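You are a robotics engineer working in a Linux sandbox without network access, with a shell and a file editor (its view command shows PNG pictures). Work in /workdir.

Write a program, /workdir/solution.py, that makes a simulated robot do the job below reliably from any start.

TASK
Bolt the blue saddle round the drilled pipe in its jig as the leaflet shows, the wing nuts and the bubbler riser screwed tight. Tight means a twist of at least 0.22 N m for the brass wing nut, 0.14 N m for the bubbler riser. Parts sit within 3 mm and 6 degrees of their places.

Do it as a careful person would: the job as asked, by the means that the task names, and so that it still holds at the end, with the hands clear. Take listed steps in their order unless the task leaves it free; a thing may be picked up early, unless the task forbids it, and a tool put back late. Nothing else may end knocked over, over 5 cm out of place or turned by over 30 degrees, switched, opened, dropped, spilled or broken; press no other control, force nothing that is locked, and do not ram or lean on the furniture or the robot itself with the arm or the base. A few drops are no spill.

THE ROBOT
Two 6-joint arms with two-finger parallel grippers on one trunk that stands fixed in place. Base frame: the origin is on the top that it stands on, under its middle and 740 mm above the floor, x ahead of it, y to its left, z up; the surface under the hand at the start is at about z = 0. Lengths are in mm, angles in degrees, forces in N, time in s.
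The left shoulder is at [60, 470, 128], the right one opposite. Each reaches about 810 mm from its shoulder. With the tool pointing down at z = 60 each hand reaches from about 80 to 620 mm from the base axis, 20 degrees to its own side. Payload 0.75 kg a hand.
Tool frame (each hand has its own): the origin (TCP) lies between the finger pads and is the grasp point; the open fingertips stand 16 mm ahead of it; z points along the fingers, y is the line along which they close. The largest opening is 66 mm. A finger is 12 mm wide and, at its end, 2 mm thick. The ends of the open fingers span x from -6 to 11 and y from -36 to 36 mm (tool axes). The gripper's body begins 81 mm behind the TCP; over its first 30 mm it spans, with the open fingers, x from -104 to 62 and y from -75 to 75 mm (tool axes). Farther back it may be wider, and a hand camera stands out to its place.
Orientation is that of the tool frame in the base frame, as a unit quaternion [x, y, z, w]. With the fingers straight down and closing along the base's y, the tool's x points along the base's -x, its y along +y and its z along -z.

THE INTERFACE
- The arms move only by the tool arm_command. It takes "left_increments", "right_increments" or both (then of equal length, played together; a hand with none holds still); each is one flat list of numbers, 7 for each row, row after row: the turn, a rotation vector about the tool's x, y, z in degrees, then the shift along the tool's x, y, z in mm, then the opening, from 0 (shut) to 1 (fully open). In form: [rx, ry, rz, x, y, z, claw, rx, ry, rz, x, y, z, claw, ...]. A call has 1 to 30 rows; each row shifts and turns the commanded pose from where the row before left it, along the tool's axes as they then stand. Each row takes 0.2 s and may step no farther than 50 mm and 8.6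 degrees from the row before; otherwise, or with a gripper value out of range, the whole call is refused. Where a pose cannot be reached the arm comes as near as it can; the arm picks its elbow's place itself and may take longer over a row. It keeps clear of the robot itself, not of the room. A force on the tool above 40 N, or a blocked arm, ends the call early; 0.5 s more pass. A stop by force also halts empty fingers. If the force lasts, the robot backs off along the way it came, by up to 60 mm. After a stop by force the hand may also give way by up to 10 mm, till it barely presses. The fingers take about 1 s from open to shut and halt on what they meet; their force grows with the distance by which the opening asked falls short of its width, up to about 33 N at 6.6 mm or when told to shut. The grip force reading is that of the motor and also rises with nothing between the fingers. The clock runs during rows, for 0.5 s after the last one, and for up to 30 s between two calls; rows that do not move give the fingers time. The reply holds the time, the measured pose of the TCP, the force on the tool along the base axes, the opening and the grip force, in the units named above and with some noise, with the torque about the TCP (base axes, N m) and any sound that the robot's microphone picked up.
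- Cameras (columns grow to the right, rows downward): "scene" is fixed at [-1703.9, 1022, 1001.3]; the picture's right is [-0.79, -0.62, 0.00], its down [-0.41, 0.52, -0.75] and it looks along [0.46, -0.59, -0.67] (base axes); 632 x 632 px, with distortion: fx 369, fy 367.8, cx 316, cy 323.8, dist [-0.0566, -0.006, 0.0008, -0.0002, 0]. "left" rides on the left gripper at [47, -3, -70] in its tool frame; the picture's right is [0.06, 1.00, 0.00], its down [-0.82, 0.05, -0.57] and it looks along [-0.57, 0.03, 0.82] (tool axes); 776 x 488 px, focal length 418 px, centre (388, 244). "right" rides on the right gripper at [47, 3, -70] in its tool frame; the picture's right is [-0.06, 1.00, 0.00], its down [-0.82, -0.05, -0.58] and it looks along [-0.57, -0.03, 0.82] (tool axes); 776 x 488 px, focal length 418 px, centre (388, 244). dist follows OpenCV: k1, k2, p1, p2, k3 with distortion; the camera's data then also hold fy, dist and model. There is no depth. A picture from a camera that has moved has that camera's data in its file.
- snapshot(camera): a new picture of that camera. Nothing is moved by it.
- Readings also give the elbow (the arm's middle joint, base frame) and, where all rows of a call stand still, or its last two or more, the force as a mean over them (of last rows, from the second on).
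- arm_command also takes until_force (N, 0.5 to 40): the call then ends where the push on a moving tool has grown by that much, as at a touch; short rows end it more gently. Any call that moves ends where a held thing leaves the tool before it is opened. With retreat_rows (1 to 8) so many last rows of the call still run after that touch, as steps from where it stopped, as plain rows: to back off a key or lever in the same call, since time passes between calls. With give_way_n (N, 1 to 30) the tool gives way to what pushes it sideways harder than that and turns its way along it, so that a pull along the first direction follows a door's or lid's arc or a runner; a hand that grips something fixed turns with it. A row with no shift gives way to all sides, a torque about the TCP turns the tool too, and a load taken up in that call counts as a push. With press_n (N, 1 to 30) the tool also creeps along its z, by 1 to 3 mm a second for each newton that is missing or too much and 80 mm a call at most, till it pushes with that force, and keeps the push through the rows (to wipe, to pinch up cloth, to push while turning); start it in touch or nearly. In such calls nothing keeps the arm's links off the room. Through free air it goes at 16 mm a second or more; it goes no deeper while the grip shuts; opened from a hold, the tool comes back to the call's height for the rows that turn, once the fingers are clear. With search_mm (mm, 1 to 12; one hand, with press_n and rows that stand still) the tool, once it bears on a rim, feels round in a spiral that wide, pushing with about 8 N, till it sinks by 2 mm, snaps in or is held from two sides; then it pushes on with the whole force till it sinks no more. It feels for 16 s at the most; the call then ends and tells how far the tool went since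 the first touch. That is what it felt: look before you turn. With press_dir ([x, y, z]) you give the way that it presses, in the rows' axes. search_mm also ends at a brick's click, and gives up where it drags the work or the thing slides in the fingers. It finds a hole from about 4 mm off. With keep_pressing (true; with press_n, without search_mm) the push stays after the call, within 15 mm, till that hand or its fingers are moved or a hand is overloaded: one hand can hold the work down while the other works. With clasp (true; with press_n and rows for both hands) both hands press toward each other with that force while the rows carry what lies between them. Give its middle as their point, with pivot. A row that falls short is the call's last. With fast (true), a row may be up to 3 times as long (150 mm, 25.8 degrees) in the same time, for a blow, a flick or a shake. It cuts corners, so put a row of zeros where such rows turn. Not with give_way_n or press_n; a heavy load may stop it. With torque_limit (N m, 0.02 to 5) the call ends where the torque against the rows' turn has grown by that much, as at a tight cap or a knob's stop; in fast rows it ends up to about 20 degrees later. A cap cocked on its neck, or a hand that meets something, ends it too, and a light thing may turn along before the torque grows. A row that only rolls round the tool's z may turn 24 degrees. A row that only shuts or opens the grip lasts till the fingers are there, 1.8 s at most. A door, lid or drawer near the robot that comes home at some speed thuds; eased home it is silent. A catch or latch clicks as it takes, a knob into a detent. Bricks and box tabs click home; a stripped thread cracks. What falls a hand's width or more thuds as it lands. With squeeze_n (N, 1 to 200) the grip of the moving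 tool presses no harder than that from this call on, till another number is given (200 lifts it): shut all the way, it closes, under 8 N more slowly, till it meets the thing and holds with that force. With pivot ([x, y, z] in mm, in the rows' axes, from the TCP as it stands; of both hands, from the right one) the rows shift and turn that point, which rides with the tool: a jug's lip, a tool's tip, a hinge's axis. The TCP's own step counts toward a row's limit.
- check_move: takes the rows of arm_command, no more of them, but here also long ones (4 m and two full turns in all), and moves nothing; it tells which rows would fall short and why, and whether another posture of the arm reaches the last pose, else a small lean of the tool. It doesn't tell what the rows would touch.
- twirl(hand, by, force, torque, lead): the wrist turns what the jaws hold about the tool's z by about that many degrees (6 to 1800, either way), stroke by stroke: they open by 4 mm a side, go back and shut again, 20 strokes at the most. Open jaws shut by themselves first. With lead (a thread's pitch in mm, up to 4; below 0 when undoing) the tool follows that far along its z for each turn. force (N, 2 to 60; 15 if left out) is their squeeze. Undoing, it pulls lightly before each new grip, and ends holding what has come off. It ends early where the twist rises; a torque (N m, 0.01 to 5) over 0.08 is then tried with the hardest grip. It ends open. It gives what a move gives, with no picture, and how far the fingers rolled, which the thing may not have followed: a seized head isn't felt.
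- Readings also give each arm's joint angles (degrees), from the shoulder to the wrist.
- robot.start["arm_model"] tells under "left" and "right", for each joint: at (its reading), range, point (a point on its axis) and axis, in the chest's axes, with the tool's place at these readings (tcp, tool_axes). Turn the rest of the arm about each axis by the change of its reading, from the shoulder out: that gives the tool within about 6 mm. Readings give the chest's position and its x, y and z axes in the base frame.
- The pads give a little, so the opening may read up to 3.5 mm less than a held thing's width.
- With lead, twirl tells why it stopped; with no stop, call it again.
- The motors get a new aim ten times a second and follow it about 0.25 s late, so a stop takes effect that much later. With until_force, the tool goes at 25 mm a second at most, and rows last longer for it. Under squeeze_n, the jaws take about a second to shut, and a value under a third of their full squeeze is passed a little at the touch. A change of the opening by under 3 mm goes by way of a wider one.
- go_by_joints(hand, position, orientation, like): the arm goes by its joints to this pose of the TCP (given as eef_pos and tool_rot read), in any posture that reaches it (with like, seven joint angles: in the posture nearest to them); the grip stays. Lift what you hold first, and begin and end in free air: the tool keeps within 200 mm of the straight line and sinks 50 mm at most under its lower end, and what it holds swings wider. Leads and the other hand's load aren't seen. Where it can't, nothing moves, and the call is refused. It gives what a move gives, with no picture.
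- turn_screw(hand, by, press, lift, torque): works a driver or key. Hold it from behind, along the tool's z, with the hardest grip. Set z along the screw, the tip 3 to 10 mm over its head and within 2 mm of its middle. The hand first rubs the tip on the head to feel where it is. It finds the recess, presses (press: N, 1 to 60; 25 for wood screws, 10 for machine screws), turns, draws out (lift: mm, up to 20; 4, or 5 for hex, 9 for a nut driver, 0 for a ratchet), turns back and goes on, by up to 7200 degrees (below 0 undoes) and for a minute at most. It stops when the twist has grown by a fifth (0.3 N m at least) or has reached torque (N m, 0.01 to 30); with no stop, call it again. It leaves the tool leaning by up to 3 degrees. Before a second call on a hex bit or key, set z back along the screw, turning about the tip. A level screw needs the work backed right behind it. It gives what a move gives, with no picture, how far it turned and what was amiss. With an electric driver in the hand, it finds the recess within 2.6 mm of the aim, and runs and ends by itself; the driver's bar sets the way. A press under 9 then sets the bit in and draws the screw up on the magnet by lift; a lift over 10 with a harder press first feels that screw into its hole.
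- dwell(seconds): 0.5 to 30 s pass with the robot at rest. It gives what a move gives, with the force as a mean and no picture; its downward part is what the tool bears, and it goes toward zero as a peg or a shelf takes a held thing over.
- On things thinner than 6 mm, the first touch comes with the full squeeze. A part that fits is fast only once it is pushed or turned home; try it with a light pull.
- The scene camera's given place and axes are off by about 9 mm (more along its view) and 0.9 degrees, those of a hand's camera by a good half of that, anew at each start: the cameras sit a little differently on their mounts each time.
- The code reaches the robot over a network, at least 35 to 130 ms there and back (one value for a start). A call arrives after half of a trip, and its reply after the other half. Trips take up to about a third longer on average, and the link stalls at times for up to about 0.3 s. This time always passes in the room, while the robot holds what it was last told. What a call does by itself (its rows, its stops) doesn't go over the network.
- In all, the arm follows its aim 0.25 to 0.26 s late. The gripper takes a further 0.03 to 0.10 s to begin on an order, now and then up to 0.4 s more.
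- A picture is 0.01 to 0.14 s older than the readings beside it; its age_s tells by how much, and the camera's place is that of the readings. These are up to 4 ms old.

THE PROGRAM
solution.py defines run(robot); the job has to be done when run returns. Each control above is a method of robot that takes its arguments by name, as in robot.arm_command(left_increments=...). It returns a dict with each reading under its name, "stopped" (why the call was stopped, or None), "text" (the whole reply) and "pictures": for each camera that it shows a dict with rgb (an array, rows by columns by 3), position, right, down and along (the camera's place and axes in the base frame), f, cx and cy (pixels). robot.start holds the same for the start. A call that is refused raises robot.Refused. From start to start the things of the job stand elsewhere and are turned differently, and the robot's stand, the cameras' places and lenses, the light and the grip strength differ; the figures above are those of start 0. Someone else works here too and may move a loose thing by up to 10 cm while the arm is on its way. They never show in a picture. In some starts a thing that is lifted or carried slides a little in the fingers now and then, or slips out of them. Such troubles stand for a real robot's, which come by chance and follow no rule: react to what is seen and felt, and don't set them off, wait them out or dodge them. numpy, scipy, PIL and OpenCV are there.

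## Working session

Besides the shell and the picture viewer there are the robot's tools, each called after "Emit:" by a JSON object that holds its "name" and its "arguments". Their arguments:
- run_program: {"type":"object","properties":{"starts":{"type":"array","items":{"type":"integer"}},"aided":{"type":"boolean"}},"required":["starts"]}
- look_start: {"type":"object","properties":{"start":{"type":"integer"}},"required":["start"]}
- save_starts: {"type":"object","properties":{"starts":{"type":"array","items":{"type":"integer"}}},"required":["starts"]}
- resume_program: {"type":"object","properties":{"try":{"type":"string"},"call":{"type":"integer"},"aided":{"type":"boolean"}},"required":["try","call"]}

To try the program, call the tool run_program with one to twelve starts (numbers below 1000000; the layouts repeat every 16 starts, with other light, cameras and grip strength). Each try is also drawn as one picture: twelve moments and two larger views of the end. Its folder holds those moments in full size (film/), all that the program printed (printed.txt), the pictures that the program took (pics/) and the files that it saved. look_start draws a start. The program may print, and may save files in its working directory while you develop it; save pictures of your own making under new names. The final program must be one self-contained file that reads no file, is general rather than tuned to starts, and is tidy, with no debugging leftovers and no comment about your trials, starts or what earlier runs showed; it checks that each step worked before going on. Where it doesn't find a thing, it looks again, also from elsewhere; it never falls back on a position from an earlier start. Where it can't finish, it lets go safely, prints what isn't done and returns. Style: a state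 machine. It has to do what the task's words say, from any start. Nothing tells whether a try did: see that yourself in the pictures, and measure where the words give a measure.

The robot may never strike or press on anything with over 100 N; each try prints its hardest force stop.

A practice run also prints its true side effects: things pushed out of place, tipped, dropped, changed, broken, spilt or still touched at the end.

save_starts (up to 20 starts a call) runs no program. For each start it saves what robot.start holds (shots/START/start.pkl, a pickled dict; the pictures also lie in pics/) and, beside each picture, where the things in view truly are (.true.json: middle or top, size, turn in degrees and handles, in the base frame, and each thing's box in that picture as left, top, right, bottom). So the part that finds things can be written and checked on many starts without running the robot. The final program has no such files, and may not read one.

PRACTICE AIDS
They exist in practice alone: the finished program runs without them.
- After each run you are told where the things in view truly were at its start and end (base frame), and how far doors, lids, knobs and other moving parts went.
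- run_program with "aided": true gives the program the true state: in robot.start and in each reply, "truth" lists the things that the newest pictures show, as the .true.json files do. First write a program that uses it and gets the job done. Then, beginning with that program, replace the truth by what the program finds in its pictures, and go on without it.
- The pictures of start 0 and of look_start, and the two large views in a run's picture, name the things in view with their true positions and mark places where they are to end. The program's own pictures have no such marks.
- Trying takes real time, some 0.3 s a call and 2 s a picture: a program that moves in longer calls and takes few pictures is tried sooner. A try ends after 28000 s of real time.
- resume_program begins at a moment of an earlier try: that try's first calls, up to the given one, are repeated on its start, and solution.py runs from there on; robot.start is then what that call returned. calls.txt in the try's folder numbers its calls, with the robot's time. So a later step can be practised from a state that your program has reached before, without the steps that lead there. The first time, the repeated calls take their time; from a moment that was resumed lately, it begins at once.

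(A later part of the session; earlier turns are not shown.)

```bash
cd /workdir && cat src/f_models.py src/g_calib.py src/h_kinds.py
```

```text
# ---------------------------------------------------------------- the things of the job

POST_X, POST_TOP, BOARD_TOP = 40.0, 40.0, 16.0
FLANGE, FLANGE_GAP, PIPE_RADIUS = 4.6, 2.5, 16.7


def jig_solids():
    """x runs from post to post, y along the pipe."""
    solids = [block(-62.2, 62.2, -125.15, 125.15, 0, BOARD_TOP, lines={0: 0.15})]
    for a in (-1, 1):
        post = [circle(13, BOARD_TOP), circle(13, POST_TOP), hexagon(14.4, POST_TOP), hexagon(14.4, POST_TOP - 5)]
        solids += [Solid(post, trust=0.15, lines={0: 0, 1: 2, 2: 1, 3: 0}).moved(pose(x=a * POST_X)),
                   block(-29.85, 29.85, a * 101.4, a * 115.9, BOARD_TOP, 50.3, trust=0.5, lines={0: 0}),
                   block(-29.85, 29.85, a * 80.1, a * 101.4, BOARD_TOP, 28.8, trust=0.3, lines={0: 0})]
        for b in (-1, 1):
            solids += [block(b * 17.8, b * 29.85, a * 80.1, a * 101.4, 28.8, 44.1, trust=0.3, lines={0: 0}),
                       spot(3.4, 12, 2).moved(pose(b * 53.5, a * 116.8, BOARD_TOP + 0.3))]
    return solids


def arch():
    """Half a saddle, about the pipe's axis (x)."""
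    inner, outer, top = 16.9, 21.4, FLANGE_GAP + FLANGE
    a, b = (np.linspace(s, np.pi - s, 13) for s in (np.arcsin(top / outer), np.arcsin(FLANGE_GAP / inner)))
    bend = np.c_[-outer * np.cos(a), outer * np.sin(a), -inner * np.cos(b), inner * np.sin(b)]
    return strap(24, [(-53, top, -53, FLANGE_GAP), *bend, (53, top, 53, FLANGE_GAP)])


def bolt_holes(z):
    return [spot(4.75, trust=1.5).moved(pose(y=side * POST_X, z=z)) for side in (-1, 1)]


def pipe_solids():
    mouth = circle(6.2, 0, 24)
    mouth[:, 2] = np.sqrt(PIPE_RADIUS ** 2 - mouth[:, 1] ** 2)
    tube = lathe([(13.3, -100), (PIPE_RADIUS, -100), (PIPE_RADIUS, 100), (13.3, 100)], 48, lines={0: 0.5, 3: 0.5})
    return [tube.moved(pose(ry=90)), Solid([mouth, mouth + [0, 0, 0.02]], trust=0, lines={1: 3})]


def nut_solids():
    wing = [(7.6, 4.2), (11.2, 6.5), (15.4, 12), (17.25, 19.1), (15.1, 22.6), (9.8, 22.1), (8.8, 20.4), (6.25, 12.7)]
    wing = Solid([[(x, y, z) for x, z in wing] for y in (1.5, -1.5)])
    return [lathe([(8.15, 0), (6.65, 12.7), (4.25, 12.7), (4.25, 1)], 24, lines={0: 0.3, 3: 0}), wing, wing.moved(pose(rz=180))]


def rack_solids():
    """The board with a ridge under each washer and a holder at its other end."""
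    ridges = [block(-22, 22, y - 4, y + 4, 8, 16, trust=0.3, lines={0: 0}) for y in RIDGES]
    holder = lathe([(12, 8), (12, 16), (6.35, 16), (6.35, 8)], 24, trust=0.5, lines={0: 0, 3: 0})
    return [block(-26, 26, -85, 85, 0, 8, lines={0: 0.2}), *ridges, holder.moved(pose(y=55))]


def cradle_solids():
    """The pipe rest: two V-blocks on a bar."""
    cheek = Solid([[(x, 19.5, 4), (x, 28, 12.5), (x, 19.5, 21), (x, 11, 12.5)] for x in (-10, 10)])
    solids = [block(-55, 55, -7, 7, 0, 8, lines={0: 0.3})]
    for x in (-65, 65):
        solids += [block(x - 10, x + 10, -28, 28, 0, 8, trust=0.5), cheek.moved(pose(x)), cheek.moved(pose(x, rz=180))]
    return solids


RIDGES = (0.0, -55.0)
TURRET = Mesh([lathe([(108, 0), (108, 20), (76, 20), (76, 75), (58, 75), (58, 160)], 16)])
MAST = Mesh([lathe([(55, 0), (55, 60), (40, 60), (40, 560)], 16)])
CRADLE = Mesh(cradle_solids())
LEAFLET = Mesh([Solid([[(0, y, 0), (193, y, 0), (153, y, 265)] for y in (210, -210)], lines={0: 0.3, 1: 0.3})])
JIG = Mesh(jig_solids())
RACK = Mesh(rack_solids())
BOLT = Mesh([Solid([hexagon(13.05, 0, 6), hexagon(13.05, 5.3, 6)], lines={0: 0.2}),
             lathe([(4, 5.3), (4, 29.3), (3, 31.2)], 24, lines={0: 0.3, 2: 1.5})])
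LOWER = Mesh([arch().moved(pose(z=22.2, ry=180)), block(-24, 24, -11.75, 11.75, 0, 4, trust=0.2), *bolt_holes(19.7)])
PIPE = Mesh(pipe_solids())
GROMMET = Mesh([lathe([(5.5, 0), (5.5, 8.5), (11, 8.5), (11, 10.8), (7, 10.8), (7, 20.3), (6.2, 21.2), (3.3, 21.2), (3.3, 12)],
                      24, lines={0: 0.2, 3: 0.4, 4: 0.2, 6: 0.3, 7: 2, 8: 0})])
OUTLET = Mesh([arch().moved(pose(z=-FLANGE_GAP)), *bolt_holes(FLANGE),
               lathe([(14.55, 12), (14.55, 43.4), (14, 44), (11.9, 44), (10.9, 43), (10.9, 22)], lines={0: 0, 5: 0})])
WASHER = Mesh([lathe([(10, 0), (10, 1.8), (4.5, 1.8), (4.5, 0)], 32, lines={0: 0.1, 3: 0})])
NUT = Mesh(nut_solids())
RISER = Mesh([lathe([(10.25, 0), (10.5, 14), (10.5, 62.3), (13.25, 62.3), (13, 80), (6, 80), (6, 84.5), (11, 84.5),
                     (11, 86.5), (4, 88)], lines={0: 0.4, 1: 0, 3: 0.5, 5: 0, 6: 0, 9: 0})])
# ---------------------------------------------------------------- calibration at the jig

def viewpoint(target, distance, yaw, pitch=0.0, roll=0.0, off_axis=18.0):
    """The tool pose that shows the target in the free part of the picture, ahead of the fingers."""
    axes = pose(rz=yaw) @ pose(ry=-pitch) @ pose(rx=roll) @ DOWN
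    sight = np.array([-np.sin(np.radians(off_axis)), 0, np.cos(np.radians(off_axis))])
    return frame(np.asarray(target) - axes[:3, :3] @ (distance * sight + CAMERA_MOUNT[:3, 3]), axes)


def radial(azimuth, radius, height, pitch=0.0, spin=0.0):
    """A tool pose in polar terms about the shoulder; the fingers point outward by pitch."""
    return pose(*SHOULDER[:2], rz=azimuth) @ pose(radius, 0, height, ry=-pitch) @ pose(rz=spin) @ DOWN


class Calibration:
    """What the readings miss, from pictures of the jig and of the fingers.

    x holds five joint offsets, the camera's seat (6), the height and lean of the arm's base (3) and the jig's place (3).
    """

    SIGMAS = np.r_[1.5, 1.5, [3] * 3, [6] * 3, [0.35] * 3, 1.5, 0.4, 0.4, 15, 15, 5]
    READING_NOISE = np.diag(np.r_[[0.15] * 3, [0.06] * 3] ** 2)

    def __init__(self, arm):
        self.arm = arm
        self.x, self.mean, self.information = np.zeros(17), np.zeros(17), precision(self.SIGMAS)
        self.covariance = np.linalg.inv(self.information)
        self.sightings = []

    @property
    def jig(self):
        return pose(*self.x[14:16], rz=self.x[16])

    @staticmethod
    def chain(x):
        """Joint offsets, camera seat and base."""
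        base = pose(*SHOULDER + [0, 0, x[11]], *x[12:14]) @ pose(*-SHOULDER)
        return np.r_[0, x[:5]], CAMERA_MOUNT @ pose(*x[5:11]), base

    def jig_in_camera(self, x, q_read):
        offsets, mount, base = self.chain(x)
        return inv(base @ forward(q_read + offsets) @ mount) @ pose(*x[14:16], rz=x[16])

    def see_fingers(self, pictures):
        """The fingertips show where the camera sits on the hand."""
        meshes = [Mesh(finger_solids(p.opening)[:2]) for p in pictures]
        for picture in pictures:
            picture.set_blind(np.broadcast_to(np.arange(picture.height)[:, None] > 330, picture.blind.shape))
        shifts, nominal = grid(*[np.arange(-18, 18.1, 1)] * 3), inv(CAMERA_MOUNT)
        merit = sum(Outline(p, m, nominal, spacing=8).sweep(nominal, -shifts, 4) for p, m in zip(pictures, meshes))
        fit = Fit(lambda x: [(p, m, inv(CAMERA_MOUNT @ pose(*x)), True) for p, m in zip(pictures, meshes)],
                  np.r_[shifts[merit.argmax()], 0, 0, 0], np.zeros(6), 10 * self.information[5:11, 5:11])
        if max(fit.support.values(), default=0) > 0.45:
            jacobian = slopes(lambda x: apply(inv(CAMERA_MOUNT @ pose(*x)), [4, 0, 10]), fit.x)[1]
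            known = jacobian.T @ precision(0.2, 0.2, 0.35) @ jacobian
            self.information[5:11, 5:11] += known
            self.mean[5:11] = np.linalg.solve(self.information[5:11, 5:11], known @ fit.x)
            self.solve()
        for picture in pictures:
            self.arm.register(picture)
        return fit

    def spot_jig(self, picture, near):
        """Look for the jig round a point of the table. Tells whether it was found."""
        outline = Outline(picture, JIG, picture.view @ pose(*near), spacing=10, whole=True)
        shifts = grid(np.arange(-140, 141, 5), np.arange(-200, 201, 5), [0]) @ picture.camera[:3, :3]
        poses = [picture.view @ pose(*near, rz=yaw) for yaw in range(-44, 45, 4)]
        found = picture.camera @ outline.search(poses, shifts, 4)[0]
        self.x[14:] = self.mean[14:] = *found[:2, 3], yaw_of(found)
        self.information[14:, 14:] = precision(60, 60, 15)
        return self.see_jig(picture, spotted=True)

    def see_jig(self, picture, hiders=(), spotted=False):
        """Take in a picture of the jig; hiders are (mesh, pose in the camera frame). Tells whether it was of use."""
        expected = self.jig_in_camera(self.x, picture.q_read)
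        jacobian = slopes(lambda x: gap(self.jig_in_camera(x, picture.q_read), expected), self.x)[1]
        doubt = jacobian @ self.covariance @ jacobian.T + self.READING_NOISE
        outline = Outline(picture, JIG, expected, hiders, spacing=8)
        self.support = 0
        if len(outline.points) < 40:
            return False
        start, blur = np.zeros(6), np.sqrt(doubt[0, 0] + doubt[1, 1]) * picture.f / abs(expected[2, 3])
        if blur > 2.5 and not spotted:
            span, twist = min(3 * blur, 60) * expected[2, 3] / picture.f, min(3 * np.sqrt(doubt[5, 5]), 9)
            poses = [nudged(expected, [0, 0, 0, 0, 0, a]) for a in np.linspace(-twist, twist, 9)]
            start = gap(outline.search(poses, grid(*[np.linspace(-span, span, 31)] * 2, [0]), 4)[0], expected)
        fit = Fit(lambda x: [(picture, JIG, nudged(expected, x), True)] + [(picture, *h, False) for h in hiders],
                  start, np.zeros(6), np.linalg.inv(doubt), (5, 4, 3, 2, 1.5, 1, 1) if blur > 2.5 else (2.5, 1.5, 1, 1))
        self.support = fit.support.get(0, 0)
        if self.support < 0.5 or fit.x @ np.linalg.solve(doubt, fit.x) > 100:
            return False
        unpulled = fit.x + np.linalg.solve(fit.information + 1e-6 * np.eye(6), np.linalg.solve(doubt, fit.x))
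        known = np.linalg.inv(np.linalg.inv(0.15 * fit.information + 1e-6 * np.eye(6)) + self.READING_NOISE)
        self.sightings.append((picture.q_read, nudged(expected, unpulled), known))
        self.solve()
        self.arm.register(picture)
        return True

    def solve(self):
        for _ in range(2):
            information, pull = self.information.copy(), self.information @ (self.mean - self.x)
            for q_read, seen, known in self.sightings:
                miss, jacobian = slopes(lambda x: gap(self.jig_in_camera(x, q_read), seen), self.x)
                known = known / max(1.0, miss @ known @ miss / 20) if len(self.sightings) > 8 else known
                information += jacobian.T @ known @ jacobian
                pull -= jacobian.T @ known @ miss
            self.covariance = np.linalg.inv(information)
            self.x = self.x + self.covariance @ pull
        self.arm.offsets, self.arm.mount, self.arm.base = self.chain(self.x)
# ---------------------------------------------------------------- kinds of things

PALE, BLACK, WOOD, BRASS = (0.0, 0.0, 0.085), (-0.04, -0.02, 0.08), (0.15, -0.3, 0.12), (0.1, -0.58, 0.2)
ORANGE, GREEN, BLUE = (0.65, -0.42, 0.24), (-0.52, -0.45, 0.19), (-0.4, 0.48, 0.25)


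class Grip:
    """The pads close on a handle of a part; the fingertips reach past its middle by depth."""

    def __init__(self, handle, depth, yaw, tilt, roll):
        self.point, self.width, self.angles = handle.point, handle.width, (yaw, tilt, roll)
        self.cost = handle.cost + 1.5 * handle.depths.index(depth)
        self.straight = not (tilt or roll or self.cost)
        self.pad = np.array([PAD_X, 0, FINGERTIP - depth])
        self.tool = pose(*self.point, rz=yaw) @ pose(rx=roll) @ pose(ry=tilt) @ DOWN @ pose(*-self.pad)


class Handle:
    """A place where a part can be gripped. With no yaws it is round."""

    def __init__(self, point, width, depths, yaws=None, rolls=(0,), cost=0.0):
        self.point, self.width, self.depths = np.array(point, float), width, depths
        self.yaws, self.rolls, self.cost = yaws, rolls, cost

    def grips(self, place):
        """The grips from above, with the part at a place."""
        upright, level = lean_of(place) < 15, np.degrees(np.arctan2(place[2, 1], place[2, 0]))
        yaws = self.yaws or (range(0, 360, 15) if upright else (level, level + 180))
        grips = [Grip(self, self.depths[0], *angles) for angles in grid(yaws, about(48, 12) if upright else about(180, 6), self.rolls)]
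        return [Grip(self, depth, *grip.angles) for grip in grips if lean_of(place @ grip.tool @ DOWN) < 60 for depth in self.depths]


class Kind:
    """How to know a thing: its shape, its hues by height, the turn after which it looks the same,
    the radius of the blob that it makes, and the heights at which it may stand."""

    def __init__(self, name, mesh, hues, period, radius, heights=(0.0,), handles=()):
        self.name, self.mesh, self.hues, self.period, self.radius = name, mesh, hues, period, radius
        self.heights, self.handles = heights, handles
        self.middle = (mesh.points.min(0) + mesh.points.max(0)) / 2
        self.size = norm(mesh.points - self.middle).max()

    def yaws(self, period):
        count = int(np.ceil(np.radians(period) * self.size / 5))
        return np.arange(max(count, 1)) * period / max(count, 1)

    @cached_property
    def upright(self):
        """Its poses when it stands as it should, with its middle over the origin."""
        return [pose(z=z, rz=yaw) for z in self.heights for yaw in self.yaws(self.period)]

    @cached_property
    def rests(self):
        """The other ways in which it can lie on the table, the steadiest first."""
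        planes = ConvexHull(self.mesh.points).equations
        centre = self.mesh.cloud.mean(0)
        depths = -(planes[:, :3] @ centre + planes[:, 3])
        stable = ((centre + depths[:, None] * planes[:, :3]) @ planes[:, :3].T + planes[:, 3]).max(1) < 0.4
        rests, known = [], [np.array([0, 0, -1.0])]
        for plane in planes[stable][np.argsort(depths[stable])]:
            down = plane[:3]
            twins = [turn([0, 0, a]) @ down for a in np.arange(0, 360, self.period or 5)]
            if (np.array(twins) @ np.array(known).T).max() < np.cos(np.radians(14)):
                known.append(down)
                rest = pose(0, 0, -plane[3], *swing_to(down, [0, 0, -1]))
                rests.append(pose(*-apply(rest, self.middle)[:2]) @ rest)
        return rests

    @cached_property
    def fallen(self):
        return [pose(rz=yaw) @ rest for rest in self.rests for yaw in self.yaws(360)]


BOLTS = Kind("bolt", BOLT, {8: PALE}, 60, 7, handles=[Handle((0, 0, 24), 8, (7,)), Handle((0, 0, 20), 8, (3.5, 2), cost=2)])
LOWERS = Kind("lower saddle half", LOWER, {15: BLUE}, 180, 45,
              handles=[Handle((0, 0, 3.5), 48, (2,), (-90, 90))] + [Handle((0, y, 17), 48, (6,), (-90, 90), cost=4) for y in (-21, 21)])
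PIPES = Kind("pipe", PIPE, {25: PALE}, 180, 90, (PIPE_RADIUS, 25.0),
             [Handle((0, 0, 0), 2 * PIPE_RADIUS, (3,), (0, 180), about(180, 12))])
GROMMETS = Kind("grommet", GROMMET, {13: ORANGE}, 0, 9, (0.0, 8.0),
                [Handle((0, 0, 17.5), 14, (4.5, 2.5)), Handle((0, 0, 3.5), 11, (2.5,), cost=3)])
OUTLETS = Kind("saddle outlet", OUTLET, {12: BLUE}, 180, 45,
               handles=[Handle((0, 0, 37), 29, (8,), (0, 180)), Handle((0, 0, 37), 29, (8, 4), cost=1)])
WASHERS = Kind("washer", WASHER, {1: PALE, 17: PALE}, 0, 9, (0.0, 16.0), [Handle((0, 0, 0.9), 20, (3.5, 2, 0.5))])
NUTS = Kind("wing nut", NUT, {10: BRASS}, 180, 9,
            handles=[Handle((0, 0, 10), 14, (3,), (0, 180), about(24, 12)), Handle((0, 0, 19), 34.5, (4, 2), (-90, 90), cost=2)])
RISERS = Kind("bubbler riser", RISER, {15: BLACK, 78: GREEN}, 0, 12, handles=[Handle((0, 0, 72), 26.3, (8, 5))])
RACKS = Kind("washer board", RACK, {8: WOOD}, 360, 70)
CRADLES = Kind("pipe rest", CRADLE, {10: WOOD}, 180, 90)


class Thing:
    def __init__(self, mesh, place, kind=None, merit=1.0):
        self.mesh, self.pose, self.kind, self.merit = mesh, place, kind, merit
        self.seat = None

    @property
    def middle(self):
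        return apply(self.pose, self.kind.middle)

    def distance(self, points):
        """How far points lie outside its box."""
        planes = self.mesh.box.planes
        return (apply(inv(self.pose), points) @ planes[:, :3].T + planes[:, 3]).max(-1)

    def body(self, picture):
        return self.mesh, picture.view @ self.pose


# ---------------------------------------------------------------- the leaflet's steps

class Step:
    """A part and its seat in the jig's frame.

    The part begins to enter at the height entry over its seat, and is let go at the height release.
    It is centred on the part of the step named as its base, if any.
    """

    def __init__(self, kind, seat, entry, release=0.0, base=None, thread=None):
        self.kind, self.seat, self.entry, self.release = kind, seat, entry, release
        self.base, self.thread, self.part = base, thread, None


def leaflet_steps():
    sides = (POST_X, -POST_X)
    bolts = [Step(BOLTS, pose(x, 0, POST_TOP - 5), 5) for x in sides]
    lower = Step(LOWERS, pose(z=24.9, rz=90), 26.2)
    pipe = Step(PIPES, pose(z=47.1, rz=90), 20, 2)
    grommet = Step(GROMMETS, pose(z=55.3), 8.5, base=pipe)
    outlet = Step(OUTLETS, pose(z=49.6, rz=90), 16.6)
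    washers = [Step(WASHERS, pose(x, 0, 54.2), 12, 4, bolt) for x, bolt in zip(sides, bolts)]
    return [*bolts, lower, pipe, grommet, outlet, *washers]
```

```bash
cd /workdir && cat src/i_find.py src/j_room.py
```

```text
# ---------------------------------------------------------------- finding things in pictures

def hiders(picture, thing, others):
    """Those of the other things that may stand between the camera and this one."""
    eye, sight = picture.camera[:3, 3], thing.middle - picture.camera[:3, 3]
    line = eye + np.linspace(0, 1, 30)[:, None] * sight
    return [other.body(picture) for other in others if other.distance(line).min() < thing.kind.size]


def best_views(pictures, thing, others, count):
    """The pictures that show most of a thing."""
    points = apply(thing.pose, thing.mesh.cloud[::max(1, len(thing.mesh.cloud) // 40)])
    worth = []
    for picture in pictures:
        seen = apply(picture.view, points)
        shown = picture.shows(picture.project(seen)) & (seen[:, 2] > 20)
        shown[shown] = ~hidden(seen[shown], hiders(picture, thing, others))
        worth.append((shown.mean() > 0.4) * shown.mean() ** 2 / norm(seen.mean(0)))
    return [pictures[i] for i in np.argsort(worth)[::-1][:count] if worth[i] > 0]


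def hue_share(pictures, thing, others=()):
    """The share of a thing's visible surface that has its hues."""
    shares = []
    for picture in pictures:
        mask = picture.silhouette([thing.body(picture)]) & ~picture.blind
        pixels = np.argwhere(cv2.erode(mask.astype(np.uint8), np.ones((3, 3))))[:, ::-1]
        shares += [picture.likeness(thing.kind.hues.values(), pixels).mean()] if len(pixels) else []
    return float(np.mean(shares)) if shares else 0.0


def refine(pictures, thing, sigmas, others=(), reaches=(4, 2.5, 1.5, 1.0, 1.0), centre=None):
    """The thing fitted to the pictures. The sigmas tell how far it may be off along and about the axes of centre."""
    centre = pose(*thing.middle) if centre is None else centre
    screens = [(p, *body, False) for p in pictures for body in hiders(p, thing, others)]

    def placed(x):
        return centre @ pose(*x) @ inv(centre) @ thing.pose

    fit = Fit(lambda x: [(p, thing.mesh, p.view @ placed(x), True) for p in pictures] + screens,
              np.zeros(6), np.zeros(6), precision(sigmas), reaches, spacing=3.0 if thing.kind.size < 30 else 6.0)
    support = sum(fit.support[i] * fit.seen[i] for i in fit.seen) / (sum(fit.seen.values()) + 15)
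    fitted = Thing(thing.mesh, placed(fit.x), thing.kind)
    fitted.support, fitted.share = support, hue_share(pictures, fitted)
    fitted.last = np.float64(fit.support.get(len(pictures) - 1, 0))
    fitted.merit = support * min(1.0, 0.3 + 1.5 * fitted.share)
    return fitted


def identify(pictures, kind, point, span, attitudes, others=(), keep=2):
    """The likeliest pose of a thing whose middle lies within span of a point of the table, or None."""
    views = best_views(pictures, Thing(kind.mesh, pose(*point) @ attitudes[0], kind), others, 3)
    if not views:
        return None
    scale = min(norm(apply(p.view, [*point, 10])) for p in views) / views[0].f
    spread = 4 if max(kind.size / 12, span / 8) > 2 * scale else 2
    shifts = grid(*[about(span, 0.8 * spread * scale)] * 2, [0])
    ranking = []
    for attitude in attitudes:
        start = pose(*point) @ attitude
        outlines = [Outline(p, kind.mesh, p.view @ start, spacing=max(3, kind.size / scale / 9)) for p in views]
        merit = sum(o.weights.sum() * o.sweep(o.picture.view @ start, shifts @ o.picture.camera[:3, :3], spread)
                    for o in outlines) / (sum(o.weights.sum() for o in outlines) + 5)
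        ranking.append((merit.max(), pose(*shifts[merit.argmax()]) @ start))
    ranking.sort(key=lambda entry: -entry[0])
    fits = []
    for _, place in ranking[:keep]:
        lean = 0.5 if lean_of(place) < 1 else 5
        fits.append(refine(views, Thing(kind.mesh, place, kind), (5, 5, 1.5, lean, lean, 10), others))
    return max(fits, key=lambda thing: thing.merit)


def turned_to_hole(pictures, pipe):
    """The pipe rolled so that its hole is where the pictures show it, or else at the side that they don't show."""
    axes = pose(*pipe.pose[:3, 3], rz=np.degrees(np.arctan2(pipe.pose[1, 0], pipe.pose[0, 0])))
    rolls, disc = about(180, 2), np.r_[circle(2, PIPE_RADIUS, 4), circle(4.2, PIPE_RADIUS - 0.5, 8)]
    places = [axes @ pose(x, rx=roll) for x, roll in grid(about(6, 2), rolls)]
    spots = np.array([apply(place, disc) for place in places])
    total, views = np.zeros(len(places)), np.zeros(len(places))
    for picture in pictures:
        pixels = [picture.project(apply(picture.view, spots + x * axes[:3, 0])) for x in (0, -15, 15)]
        hole, left, right = (picture.look_up(picture.smooth[..., 1], p).mean(1) + 10 for p in pixels)
        facing = (unit(picture.camera[:3, 3] - spots[:, 0]) * [place[:3, 2] for place in places]).sum(1)
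        weight = np.all([picture.shows(p).all(1) for p in pixels], 0) * np.maximum(facing - 0.25, 0)
        total, views = total + weight * (1 - hole / np.minimum(left, right)), views + weight
    darkness = total / (views + 0.1)
    best = darkness.argmax() if darkness.max() > 0.25 else (views - 1e-3 * np.array([lean_of(p) for p in places])).argmin()
    print('  hole', darkness.max().round(2), six(inv(axes) @ places[best]))  #dbg
    return Thing(PIPE, places[best], PIPES, pipe.merit)


def blobs(pictures, kind, known, area, count):
    """Points of the table, within area (x0, x1, y0, y1), round which the pictures show a kind's hues."""
    step = max(2.0, kind.radius / 10)
    xs, ys = np.arange(*area[:2], step), np.arange(*area[2:], step)
    points = grid(xs, ys)
    sums = np.zeros((len(kind.hues), 2, len(points)))
    for picture in pictures:
        taken = picture.silhouette([thing.body(picture) for thing in known], 3)
        for (total, views), (height, hue) in zip(sums, kind.hues.items()):
            seen = apply(picture.view, np.c_[points, np.full(len(points), height)])
            pixels = picture.project(seen)
            shown = np.flatnonzero(picture.shows(pixels) & (seen[:, 2] > 20) & ~picture.look_up(taken, pixels))
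            weight = (300 / norm(seen[shown])) ** 2
            total[shown] += weight * picture.likeness([hue], pixels[shown])
            views[shown] += weight

    def share(layer, radius):
        total, views = (cv2.GaussianBlur(a.reshape(len(xs), -1), (0, 0), radius / 2 / step).ravel() for a in layer)
        return total / (views + 0.25)

    merit = np.max([share(layer, kind.radius) - share(layer, 3 * kind.radius) for layer in sums], 0)
    for thing in known:
        if thing.mesh is LEAFLET:
            merit[thing.distance(np.c_[points, np.ones(len(points))]) < 14] = 0
    found = []
    while len(found) < count and merit.max() > 0.02:
        found.append(points[merit.argmax()])
        merit[norm(points - found[-1]) < min(1.8 * kind.radius, 60)] = 0
    return found


def search(pictures, kind, known, area, count=1, fallen=False):
    """Up to count things of a kind in an area, the likeliest first."""
    attitudes = kind.upright + (kind.fallen if fallen else [])
    span = 9 if kind.size < 50 else 0.45 * kind.size
    found = []
    for point in blobs(pictures, kind, known, area, 6 if fallen else 14):
        found = sorted(filter(None, [*found, identify(pictures, kind, point, span, attitudes, known)]), key=lambda t: -t.merit)
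        found = [t for i, t in enumerate(found) if all(norm(t.middle - u.middle) > 12 for u in found[:i])][:count]
        if len(found) == count and found[-1].merit > 0.7:
            break
    found = [thing for thing in found if thing.merit > 0.45]
    return [turned_to_hole(pictures, pipe) for pipe in found] if kind is PIPES else found


def mat_hue(pictures):
    """The hue of the bench's mat, which fills most of the pictures."""
    chroma = np.concatenate([picture.chroma[~picture.blind][::50] for picture in pictures])
    counts, xs, ys = np.histogram2d(*chroma.T, bins=about(0.8, 0.02))
    i, k = np.unravel_index(cv2.GaussianBlur(counts, (0, 0), 1.5).argmax(), counts.shape)
    return xs[i] + 0.01, ys[k] + 0.01, 0.07


def mat_share(pictures, points):
    """For each row of points, the share of the mat in what the pictures show there."""
    hue, total, views = mat_hue(pictures), 0, 1
    for picture in pictures:
        seen = apply(picture.view, points)
        pixels = picture.project(seen)
        shown = picture.shows(pixels) & (seen[..., 2] > 20)
        total, views = total + (shown * picture.likeness([hue], pixels)).sum(-1), views + shown.sum(-1)
    return total / views


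def spot_leaflet(pictures, near):
    """A leaflet that stands at the edge of the bench."""
    shifts, best = grid(about(130, 3), about(260, 8), [0]), (0, pose(*near))
    face = grid([5], about(200, 40), [0, 40, 80]) @ [[1, 0, 0], [0, 1, 0], [0.58, 0, 1]]
    covered = np.exp(-8 * mat_share(pictures, face + [*near, 0] + shifts[:, None]))
    for yaw in about(7.5, 1.5):
        start = pose(*near, rz=yaw)
        merit = covered * sum(Outline(p, LEAFLET, p.view @ start, spacing=25, whole=True).sweep(
            p.view @ start, shifts @ p.camera[:3, :3], 4) for p in pictures)
        best = max(best, (merit.max(), pose(*shifts[merit.argmax()]) @ start), key=lambda entry: entry[0])
    return Thing(LEAFLET, best[1], merit=best[0])
# ---------------------------------------------------------------- keeping clear of things

CRUISE = 100.0


class Space:
    """The room that some things and the table leave free."""

    def __init__(self, things):
        self.points = np.concatenate([apply(thing.pose, thing.mesh.cloud) for thing in things])

    def gaps(self, tool, solids):
        """For each solid that rides with the tool, its distance from the nearest thing or the table, 40 at most."""
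        points, out = apply(inv(tool), self.points), []
        points = points[(np.abs(points[:, :2]) < 150).all(1)]
        for solid in solids:
            corners = solid.rings.reshape(-1, 3)
            near = points[((points > corners.min(0) - 40) & (points < corners.max(0) + 40)).all(1)]
            out.append(min((near @ solid.planes[:, :3].T + solid.planes[:, 3]).max(1).min(initial=40),
                           apply(tool, corners)[:, 2].min()))
        return np.array(out)

    def crowding(self, tool, solids):
        """A cost that grows as the hand nears things. The first two solids are the blades, which may come closest."""
        gaps = self.gaps(tool, solids)
        blades, rest = gaps[:2].min(), gaps[2:].min()
        if blades < 0.3 or rest < 4:
            return np.inf
        return (max(4 - blades, 0) / 2) ** 2 + (max(18 - rest, 0) / 6) ** 2


def raised(arm, tool, height):
    """The pose lifted by height, and drawn in as far as the arm's reach then demands."""
    inward = unit(SHOULDER[:2] - tool[:2, 3])
    for drawn in np.arange(0, 200, 10) if height > 0 else ():
        lifted = pose(*drawn * inward, height) @ tool
        if arm.strain(lifted) < 4:
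            return lifted
    return tool


def route(arm, space, goal, solids):
    """The lowest way to a pose that passes well clear of all things."""
    start = arm.tool
    corners = np.concatenate([solid.rings.reshape(-1, 3) for solid in solids])
    floor = CRUISE if norm(goal[:2, 3] - start[:2, 3]) > 60 else 0
    best = (-np.inf, None)
    for level in np.arange(floor, 290, 30):
        ends = [raised(arm, t, level - apply(t, corners)[:, 2].min()) for t in (start, goal)]
        across = arm.arc(*ends, 35, 7.5)
        least = min(space.gaps(t, solids).min() for t in [ends[0], *across])
        if least > best[0]:
            best = least, arm.path(start, ends[0], 30, 7.5) + across + arm.path(ends[1], goal, 25, 7.5)
        if least > 18:
            break
    if best[0] < 3:
        raise Trouble("there is no free way")
    return best[1]
```

```bash
cd /workdir && cat src/k_hand.py
```

```text
# ---------------------------------------------------------------- handling things

HOVER, FINGER_PLAY = 50.0, 12.0
HOPS = [(0, 0), (0, 0), (0.8, 0), (-0.8, 0), (0, 0.8), (0, -0.8), (1.2, 1.2), (-1.2, -1.2), (1.2, -1.2), (-1.2, 1.2)]


class Gone(Trouble):
    """The part is not where it should be; it was last near a point."""

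    def __init__(self, reason, point, fell):
        super().__init__(reason)
        self.point, self.fell = np.array(point[:2]), fell


def twins(kind, goal):
    """The poses in which a part at its goal looks the same."""
    return [goal @ pose(rz=yaw) for yaw in np.arange(0, 360, kind.period or 15)]


class Hand:
    """The arm with its eye, what it knows of the bench, and what it holds."""

    def __init__(self, robot):
        self.robot, self.arm = robot, Arm(robot)
        self.calibration = Calibration(self.arm)
        self.jig = Thing(JIG, pose(300, -200))
        self.things = [Thing(TURRET, pose(*SHOULDER[:2])), Thing(MAST, pose())]
        self.load = self.grip = self.hold = None

    def others(self, thing=None):
        return [other for other in self.things if other is not thing and other is not self.load]

    def solids(self, opening):
        return hand_solids(opening) + ([self.load.mesh.box.moved(self.hold)] if self.load else [])

    # ---- moving and looking

    def confirm(self, went=True):
        """After a move: the arm was not stopped, and the load is still between the fingers."""
        if self.load:
            self.load.pose = self.arm.tool @ self.hold
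            if self.arm.opening < 0.5 * self.grip.width - 1.5:
                load, self.load = self.load, None
                self.things.remove(load)
                raise Gone(f"the {load.kind.name} is not in the hand", load.middle, True)
        if not went:
            raise Trouble("the arm was stopped")

    def travel(self, goal, claw=None):
        arm = self.arm
        solids = self.solids(arm.opening if claw is None else max(claw, arm.opening))
        self.confirm(arm.follow(route(arm, Space(self.others()), goal, solids), claw))

    def move(self, *goals, **how):
        self.confirm(self.arm.move(*goals, **how))

    def look(self):
        """A picture; where it shows the jig, it also keeps the calibration fresh."""
        picture = self.arm.look()
        self.confirm()
        if norm(picture.camera[:2, 3] - self.jig.pose[:2, 3]) < 170:
            screens = [t.body(picture) for t in self.things if t.kind and norm(t.middle - self.jig.pose[:3, 3]) < 220]
            self.calibration.see_jig(picture, screens)
            self.move_jig()
        return picture

    def look_at(self, point, distance, count):
        """Pictures of a point from several sides."""
        azimuth = np.degrees(np.arctan2(*(point[:2] - SHOULDER[:2])[::-1]))
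        space, solids, pictures = Space(self.others()), self.solids(FULL_OPENING), []
        for spin in (0, 70, -70, 140, -140, 35, -35):
            tools = [pose(*point, rz=azimuth) @ pose(ry=-pitch) @ viewpoint((0, 0, 0), distance, spin) for pitch in range(-10, 41, 10)]
            costs = [self.awkwardness(tool, tool, space, solids) for tool in tools]
            if len(pictures) < count and min(costs) < 15:
                self.travel(tools[np.argmin(costs)], FULL_OPENING)
                pictures.append(self.look())
        return pictures

    def move_jig(self):
        """What is fitted goes with the jig."""
        self.jig.pose = self.calibration.jig
        for thing in self.things:
            if thing.seat is not None:
                thing.pose = self.jig.pose @ thing.seat

    # ---- choosing grips

    def awkwardness(self, tool, back, space=None, solids=None):
        lean = lean_of(tool @ DOWN)
        cost = self.arm.strain(tool) + 0.5 * self.arm.strain(back) + (lean / 22) ** 2 if lean < 65 else np.inf
        return cost + space.crowding(tool, solids) if space and np.isfinite(cost) else cost

    def choose_grip(self, thing, goals, straight=False):
        """The grip that suits both the place where a thing is and one of its goals, or None."""
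        space, itself, options = Space(self.others(thing)), Space([thing]), []
        for handle in thing.kind.handles:
            for grip in handle.grips(thing.pose):
                if grip.straight or not straight:
                    tool = thing.pose @ grip.tool
                    options.append((grip.cost + self.awkwardness(tool, tool @ pose(z=-HOVER)), grip))
        best = (np.inf, None)
        for cost, grip in sorted(options, key=lambda option: option[0]):
            if cost >= best[0]:
                break
            tool = thing.pose @ grip.tool
            if itself.gaps(tool, hand_solids(grip.width + 3)).min() < 0.2:
                continue
            cost += space.crowding(tool, hand_solids(min(grip.width + FINGER_PLAY, FULL_OPENING)))
            cost += space.crowding(tool @ pose(z=-HOVER), hand_solids(FULL_OPENING))
            if cost < best[0]:
                cost += self.choose_goal(goals, inv(grip.tool), grip, space)[0]
                best = min(best, (cost, grip), key=lambda option: option[0])
        print('  grip', thing.kind.name, round(best[0], 1), best[1] and (best[1].point, best[1].pad, best[1].angles))  #dbg
        return best[1]

    def choose_goal(self, goals, hold, grip, space):
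        solids = hand_solids(grip.width + 6)
        options = [(self.awkwardness(goal @ inv(hold), pose(z=HOVER) @ goal @ inv(hold)), goal) for goal in goals]
        best = (np.inf, None)
        for cost, goal in sorted(options, key=lambda option: option[0]):
            if cost >= best[0]:
                break
            best = min(best, (cost + space.crowding(pose(z=0.5) @ goal @ inv(hold), solids), goal), key=lambda option: option[0])
        return best

    # ---- taking and leaving

    def pick(self, thing, grip):
        """Take a thing up."""
        arm, pictures = self.arm, []
        self.travel(thing.pose @ grip.tool @ pose(z=-HOVER), FULL_OPENING)
        opening = min(grip.width + FINGER_PLAY, FULL_OPENING)
        for back, claw in ((16, max(opening, 45)), (2, opening)):
            pictures.append(self.look())
            lean = 1 if lean_of(thing.pose) < 1.5 else 4
            seen = refine(pictures, thing, (3, 3, 1, lean, lean, 8), self.others(thing), (8, 6, 4, 2.5, 1.5, 1, 1))
            print('  pick', back, round(seen.merit, 2), seen.last.round(2), gap(seen.pose, thing.pose))  #dbg
            if seen.merit < 0.45 or seen.last < 0.25:
                self.things.remove(thing)
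                raise Gone(f"the {thing.kind.name} is not where it was", thing.middle, False)
            thing.pose = seen.pose
            self.move(thing.pose @ grip.tool @ pose(z=-back), claw=claw, step=15)
        arm.line_up(grip.pad, apply(thing.pose, grip.point), 0, 0.9, 0.8, 8)
        print('  settled', gap(arm.tool, thing.pose @ grip.tool))  #dbg
        arm.send([], 0, hold=2)
        print('  shut', arm.opening, arm.reply['right_finger_force'], gap(arm.tool, thing.pose @ grip.tool))  #dbg
        hold = inv(arm.tool) @ thing.pose
        self.load, self.grip, self.hold = thing, grip, pose(y=-apply(hold, grip.point)[1]) @ hold
        thing.seat = None
        self.confirm()
        self.move(pose(z=30) @ arm.tool, step=10)
        self.see_load(self.look())

    def see_load(self, picture):
        """Measure how the load sits between the fingers. Tells whether that could be seen."""
        kind, pad, sigmas = self.load.kind, pose(*self.grip.pad), (1.5, 0.5, 1.5, 1.5, 3, 5)

        def fitted(hold):
            return refine([picture], Thing(kind.mesh, picture.tool @ hold, kind), sigmas, (), (6, 4, 2.5, 1.5, 1, 1), picture.tool @ pad)

        seen, to_camera = fitted(self.hold), inv(self.arm.mount)
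        if seen.merit < 0.5:
            outline = Outline(picture, kind.mesh, to_camera @ self.hold, spacing=6)
            swung = [to_camera @ pad @ pose(ry=angle) @ inv(pad) @ self.hold for angle in about(30, 3)]
            slid = outline.search(swung, grid(about(9, 0.7), [0], about(9, 0.7)) @ to_camera[:3, :3].T, 4)[0]
            other = fitted(self.arm.mount @ slid)
            print('  slid?', round(seen.merit, 2), round(other.merit, 2), gap(inv(picture.tool) @ other.pose, self.hold))  #dbg
            seen = other if other.merit > seen.merit + 0.08 else seen
        print('  load', round(seen.merit, 2), self.arm.opening, gap(inv(picture.tool) @ seen.pose, self.hold))  #dbg
        if seen.merit > 0.35:
            self.hold, self.load.pose = inv(picture.tool) @ seen.pose, seen.pose
        return seen.merit > 0.35

    def let_go(self):
        """Open a little, draw back along the fingers, and open fully."""
        arm = self.arm
        self.load = None
        arm.send([], min(self.grip.width + 7, FULL_OPENING), hold=2)
        self.move(arm.tool @ pose(z=-25), step=8)
        self.move(raised(arm, arm.tool, 25), claw=FULL_OPENING, step=10, hold=1)

    # ---- fitting a part

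    def see_seated(self, part, picture):
        """Measure anew how a fitted part sits."""
        sigmas = (1.0, 0.3, 0.3, 4, 0.2, 0.2) if part.kind is PIPES else (0.7, 0.7, 0.2, 0.5, 0.5, 0.5)
        seen = refine([picture], part, sigmas, [t for t in self.things if t is not part], (5, 3, 2, 1.5, 1, 1),
                      part.pose @ pose(*part.kind.middle))
        print('  seated', part.kind.name, round(seen.support, 2), gap(seen.pose, part.pose), six(inv(self.jig.pose) @ seen.pose))  #dbg
        if seen.support > 0.4:
            part.pose, part.seat = seen.pose, inv(self.jig.pose) @ seen.pose

    def choose_seat(self, step):
        """The seat in the jig's frame, turned as suits the load, and the height at which the fingers must let go."""
        space, seat = Space(self.others()), step.seat.copy()
        if step.base:
            base = step.base.part
            seat[:2, 3] = apply(base.seat, [0, 0, base.mesh.points[:, 2].max()])[:2]
        for release in step.release + np.arange(4):
            goal = self.choose_goal(twins(step.kind, self.jig.pose @ pose(z=release) @ seat), self.hold, self.grip, space)[1]
            if goal is not None:
                return pose(z=-release) @ inv(self.jig.pose) @ goal, release
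        raise Trouble(f"the {step.kind.name} can't be fitted as it is held")

    def insert(self, step):
        """Bring the load over its seat and feel it in. Gives the seat as the part is turned, in the jig's frame."""
        arm = self.arm
        seat, release = self.choose_seat(step)

        def over(height):
            return pose(z=height) @ self.jig.pose @ seat @ inv(self.hold)

        def error():
            return gap(arm.tool @ self.hold, self.jig.pose @ seat)

        self.travel(over(step.entry + 30))
        self.see_load(self.look())
        print('  jig', self.calibration.support, error())  #dbg
        for hop in HOPS:
            self.move(over(step.entry + 5), step=8)
            self.see_load(self.look())
            print('  jig', self.calibration.support, error())  #dbg
            self.move(over(step.entry + 2.5), step=8)
            point = self.hold[:3, 3]
            lined = arm.line_up(point, apply(self.jig.pose, seat[:3, 3] + [*hop, step.entry]), 2, 0.4)
            self.confirm()
            print('  lined', lined, error())  #dbg
            for depth in (3.5, 6):
                self.confirm(arm.sink(error()[2] - step.entry + depth, point))
                print('  sunk', error(), arm.reply['right_wrist_force'])  #dbg
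                if error()[2] < step.entry - 2.9:
                    break
            else:
                continue
            for height in (*np.arange(step.entry - 9, release + 2, -6), release or -2):
                self.move(over(height), step=2, learn=False)
                print('  down', height, error(), arm.reply['right_wrist_force'])  #dbg
                if error()[2] > height + 5:
                    break
            if error()[2] < release + 2.5:
                return seat
        raise Trouble(f"the {step.kind.name} does not go in")
```

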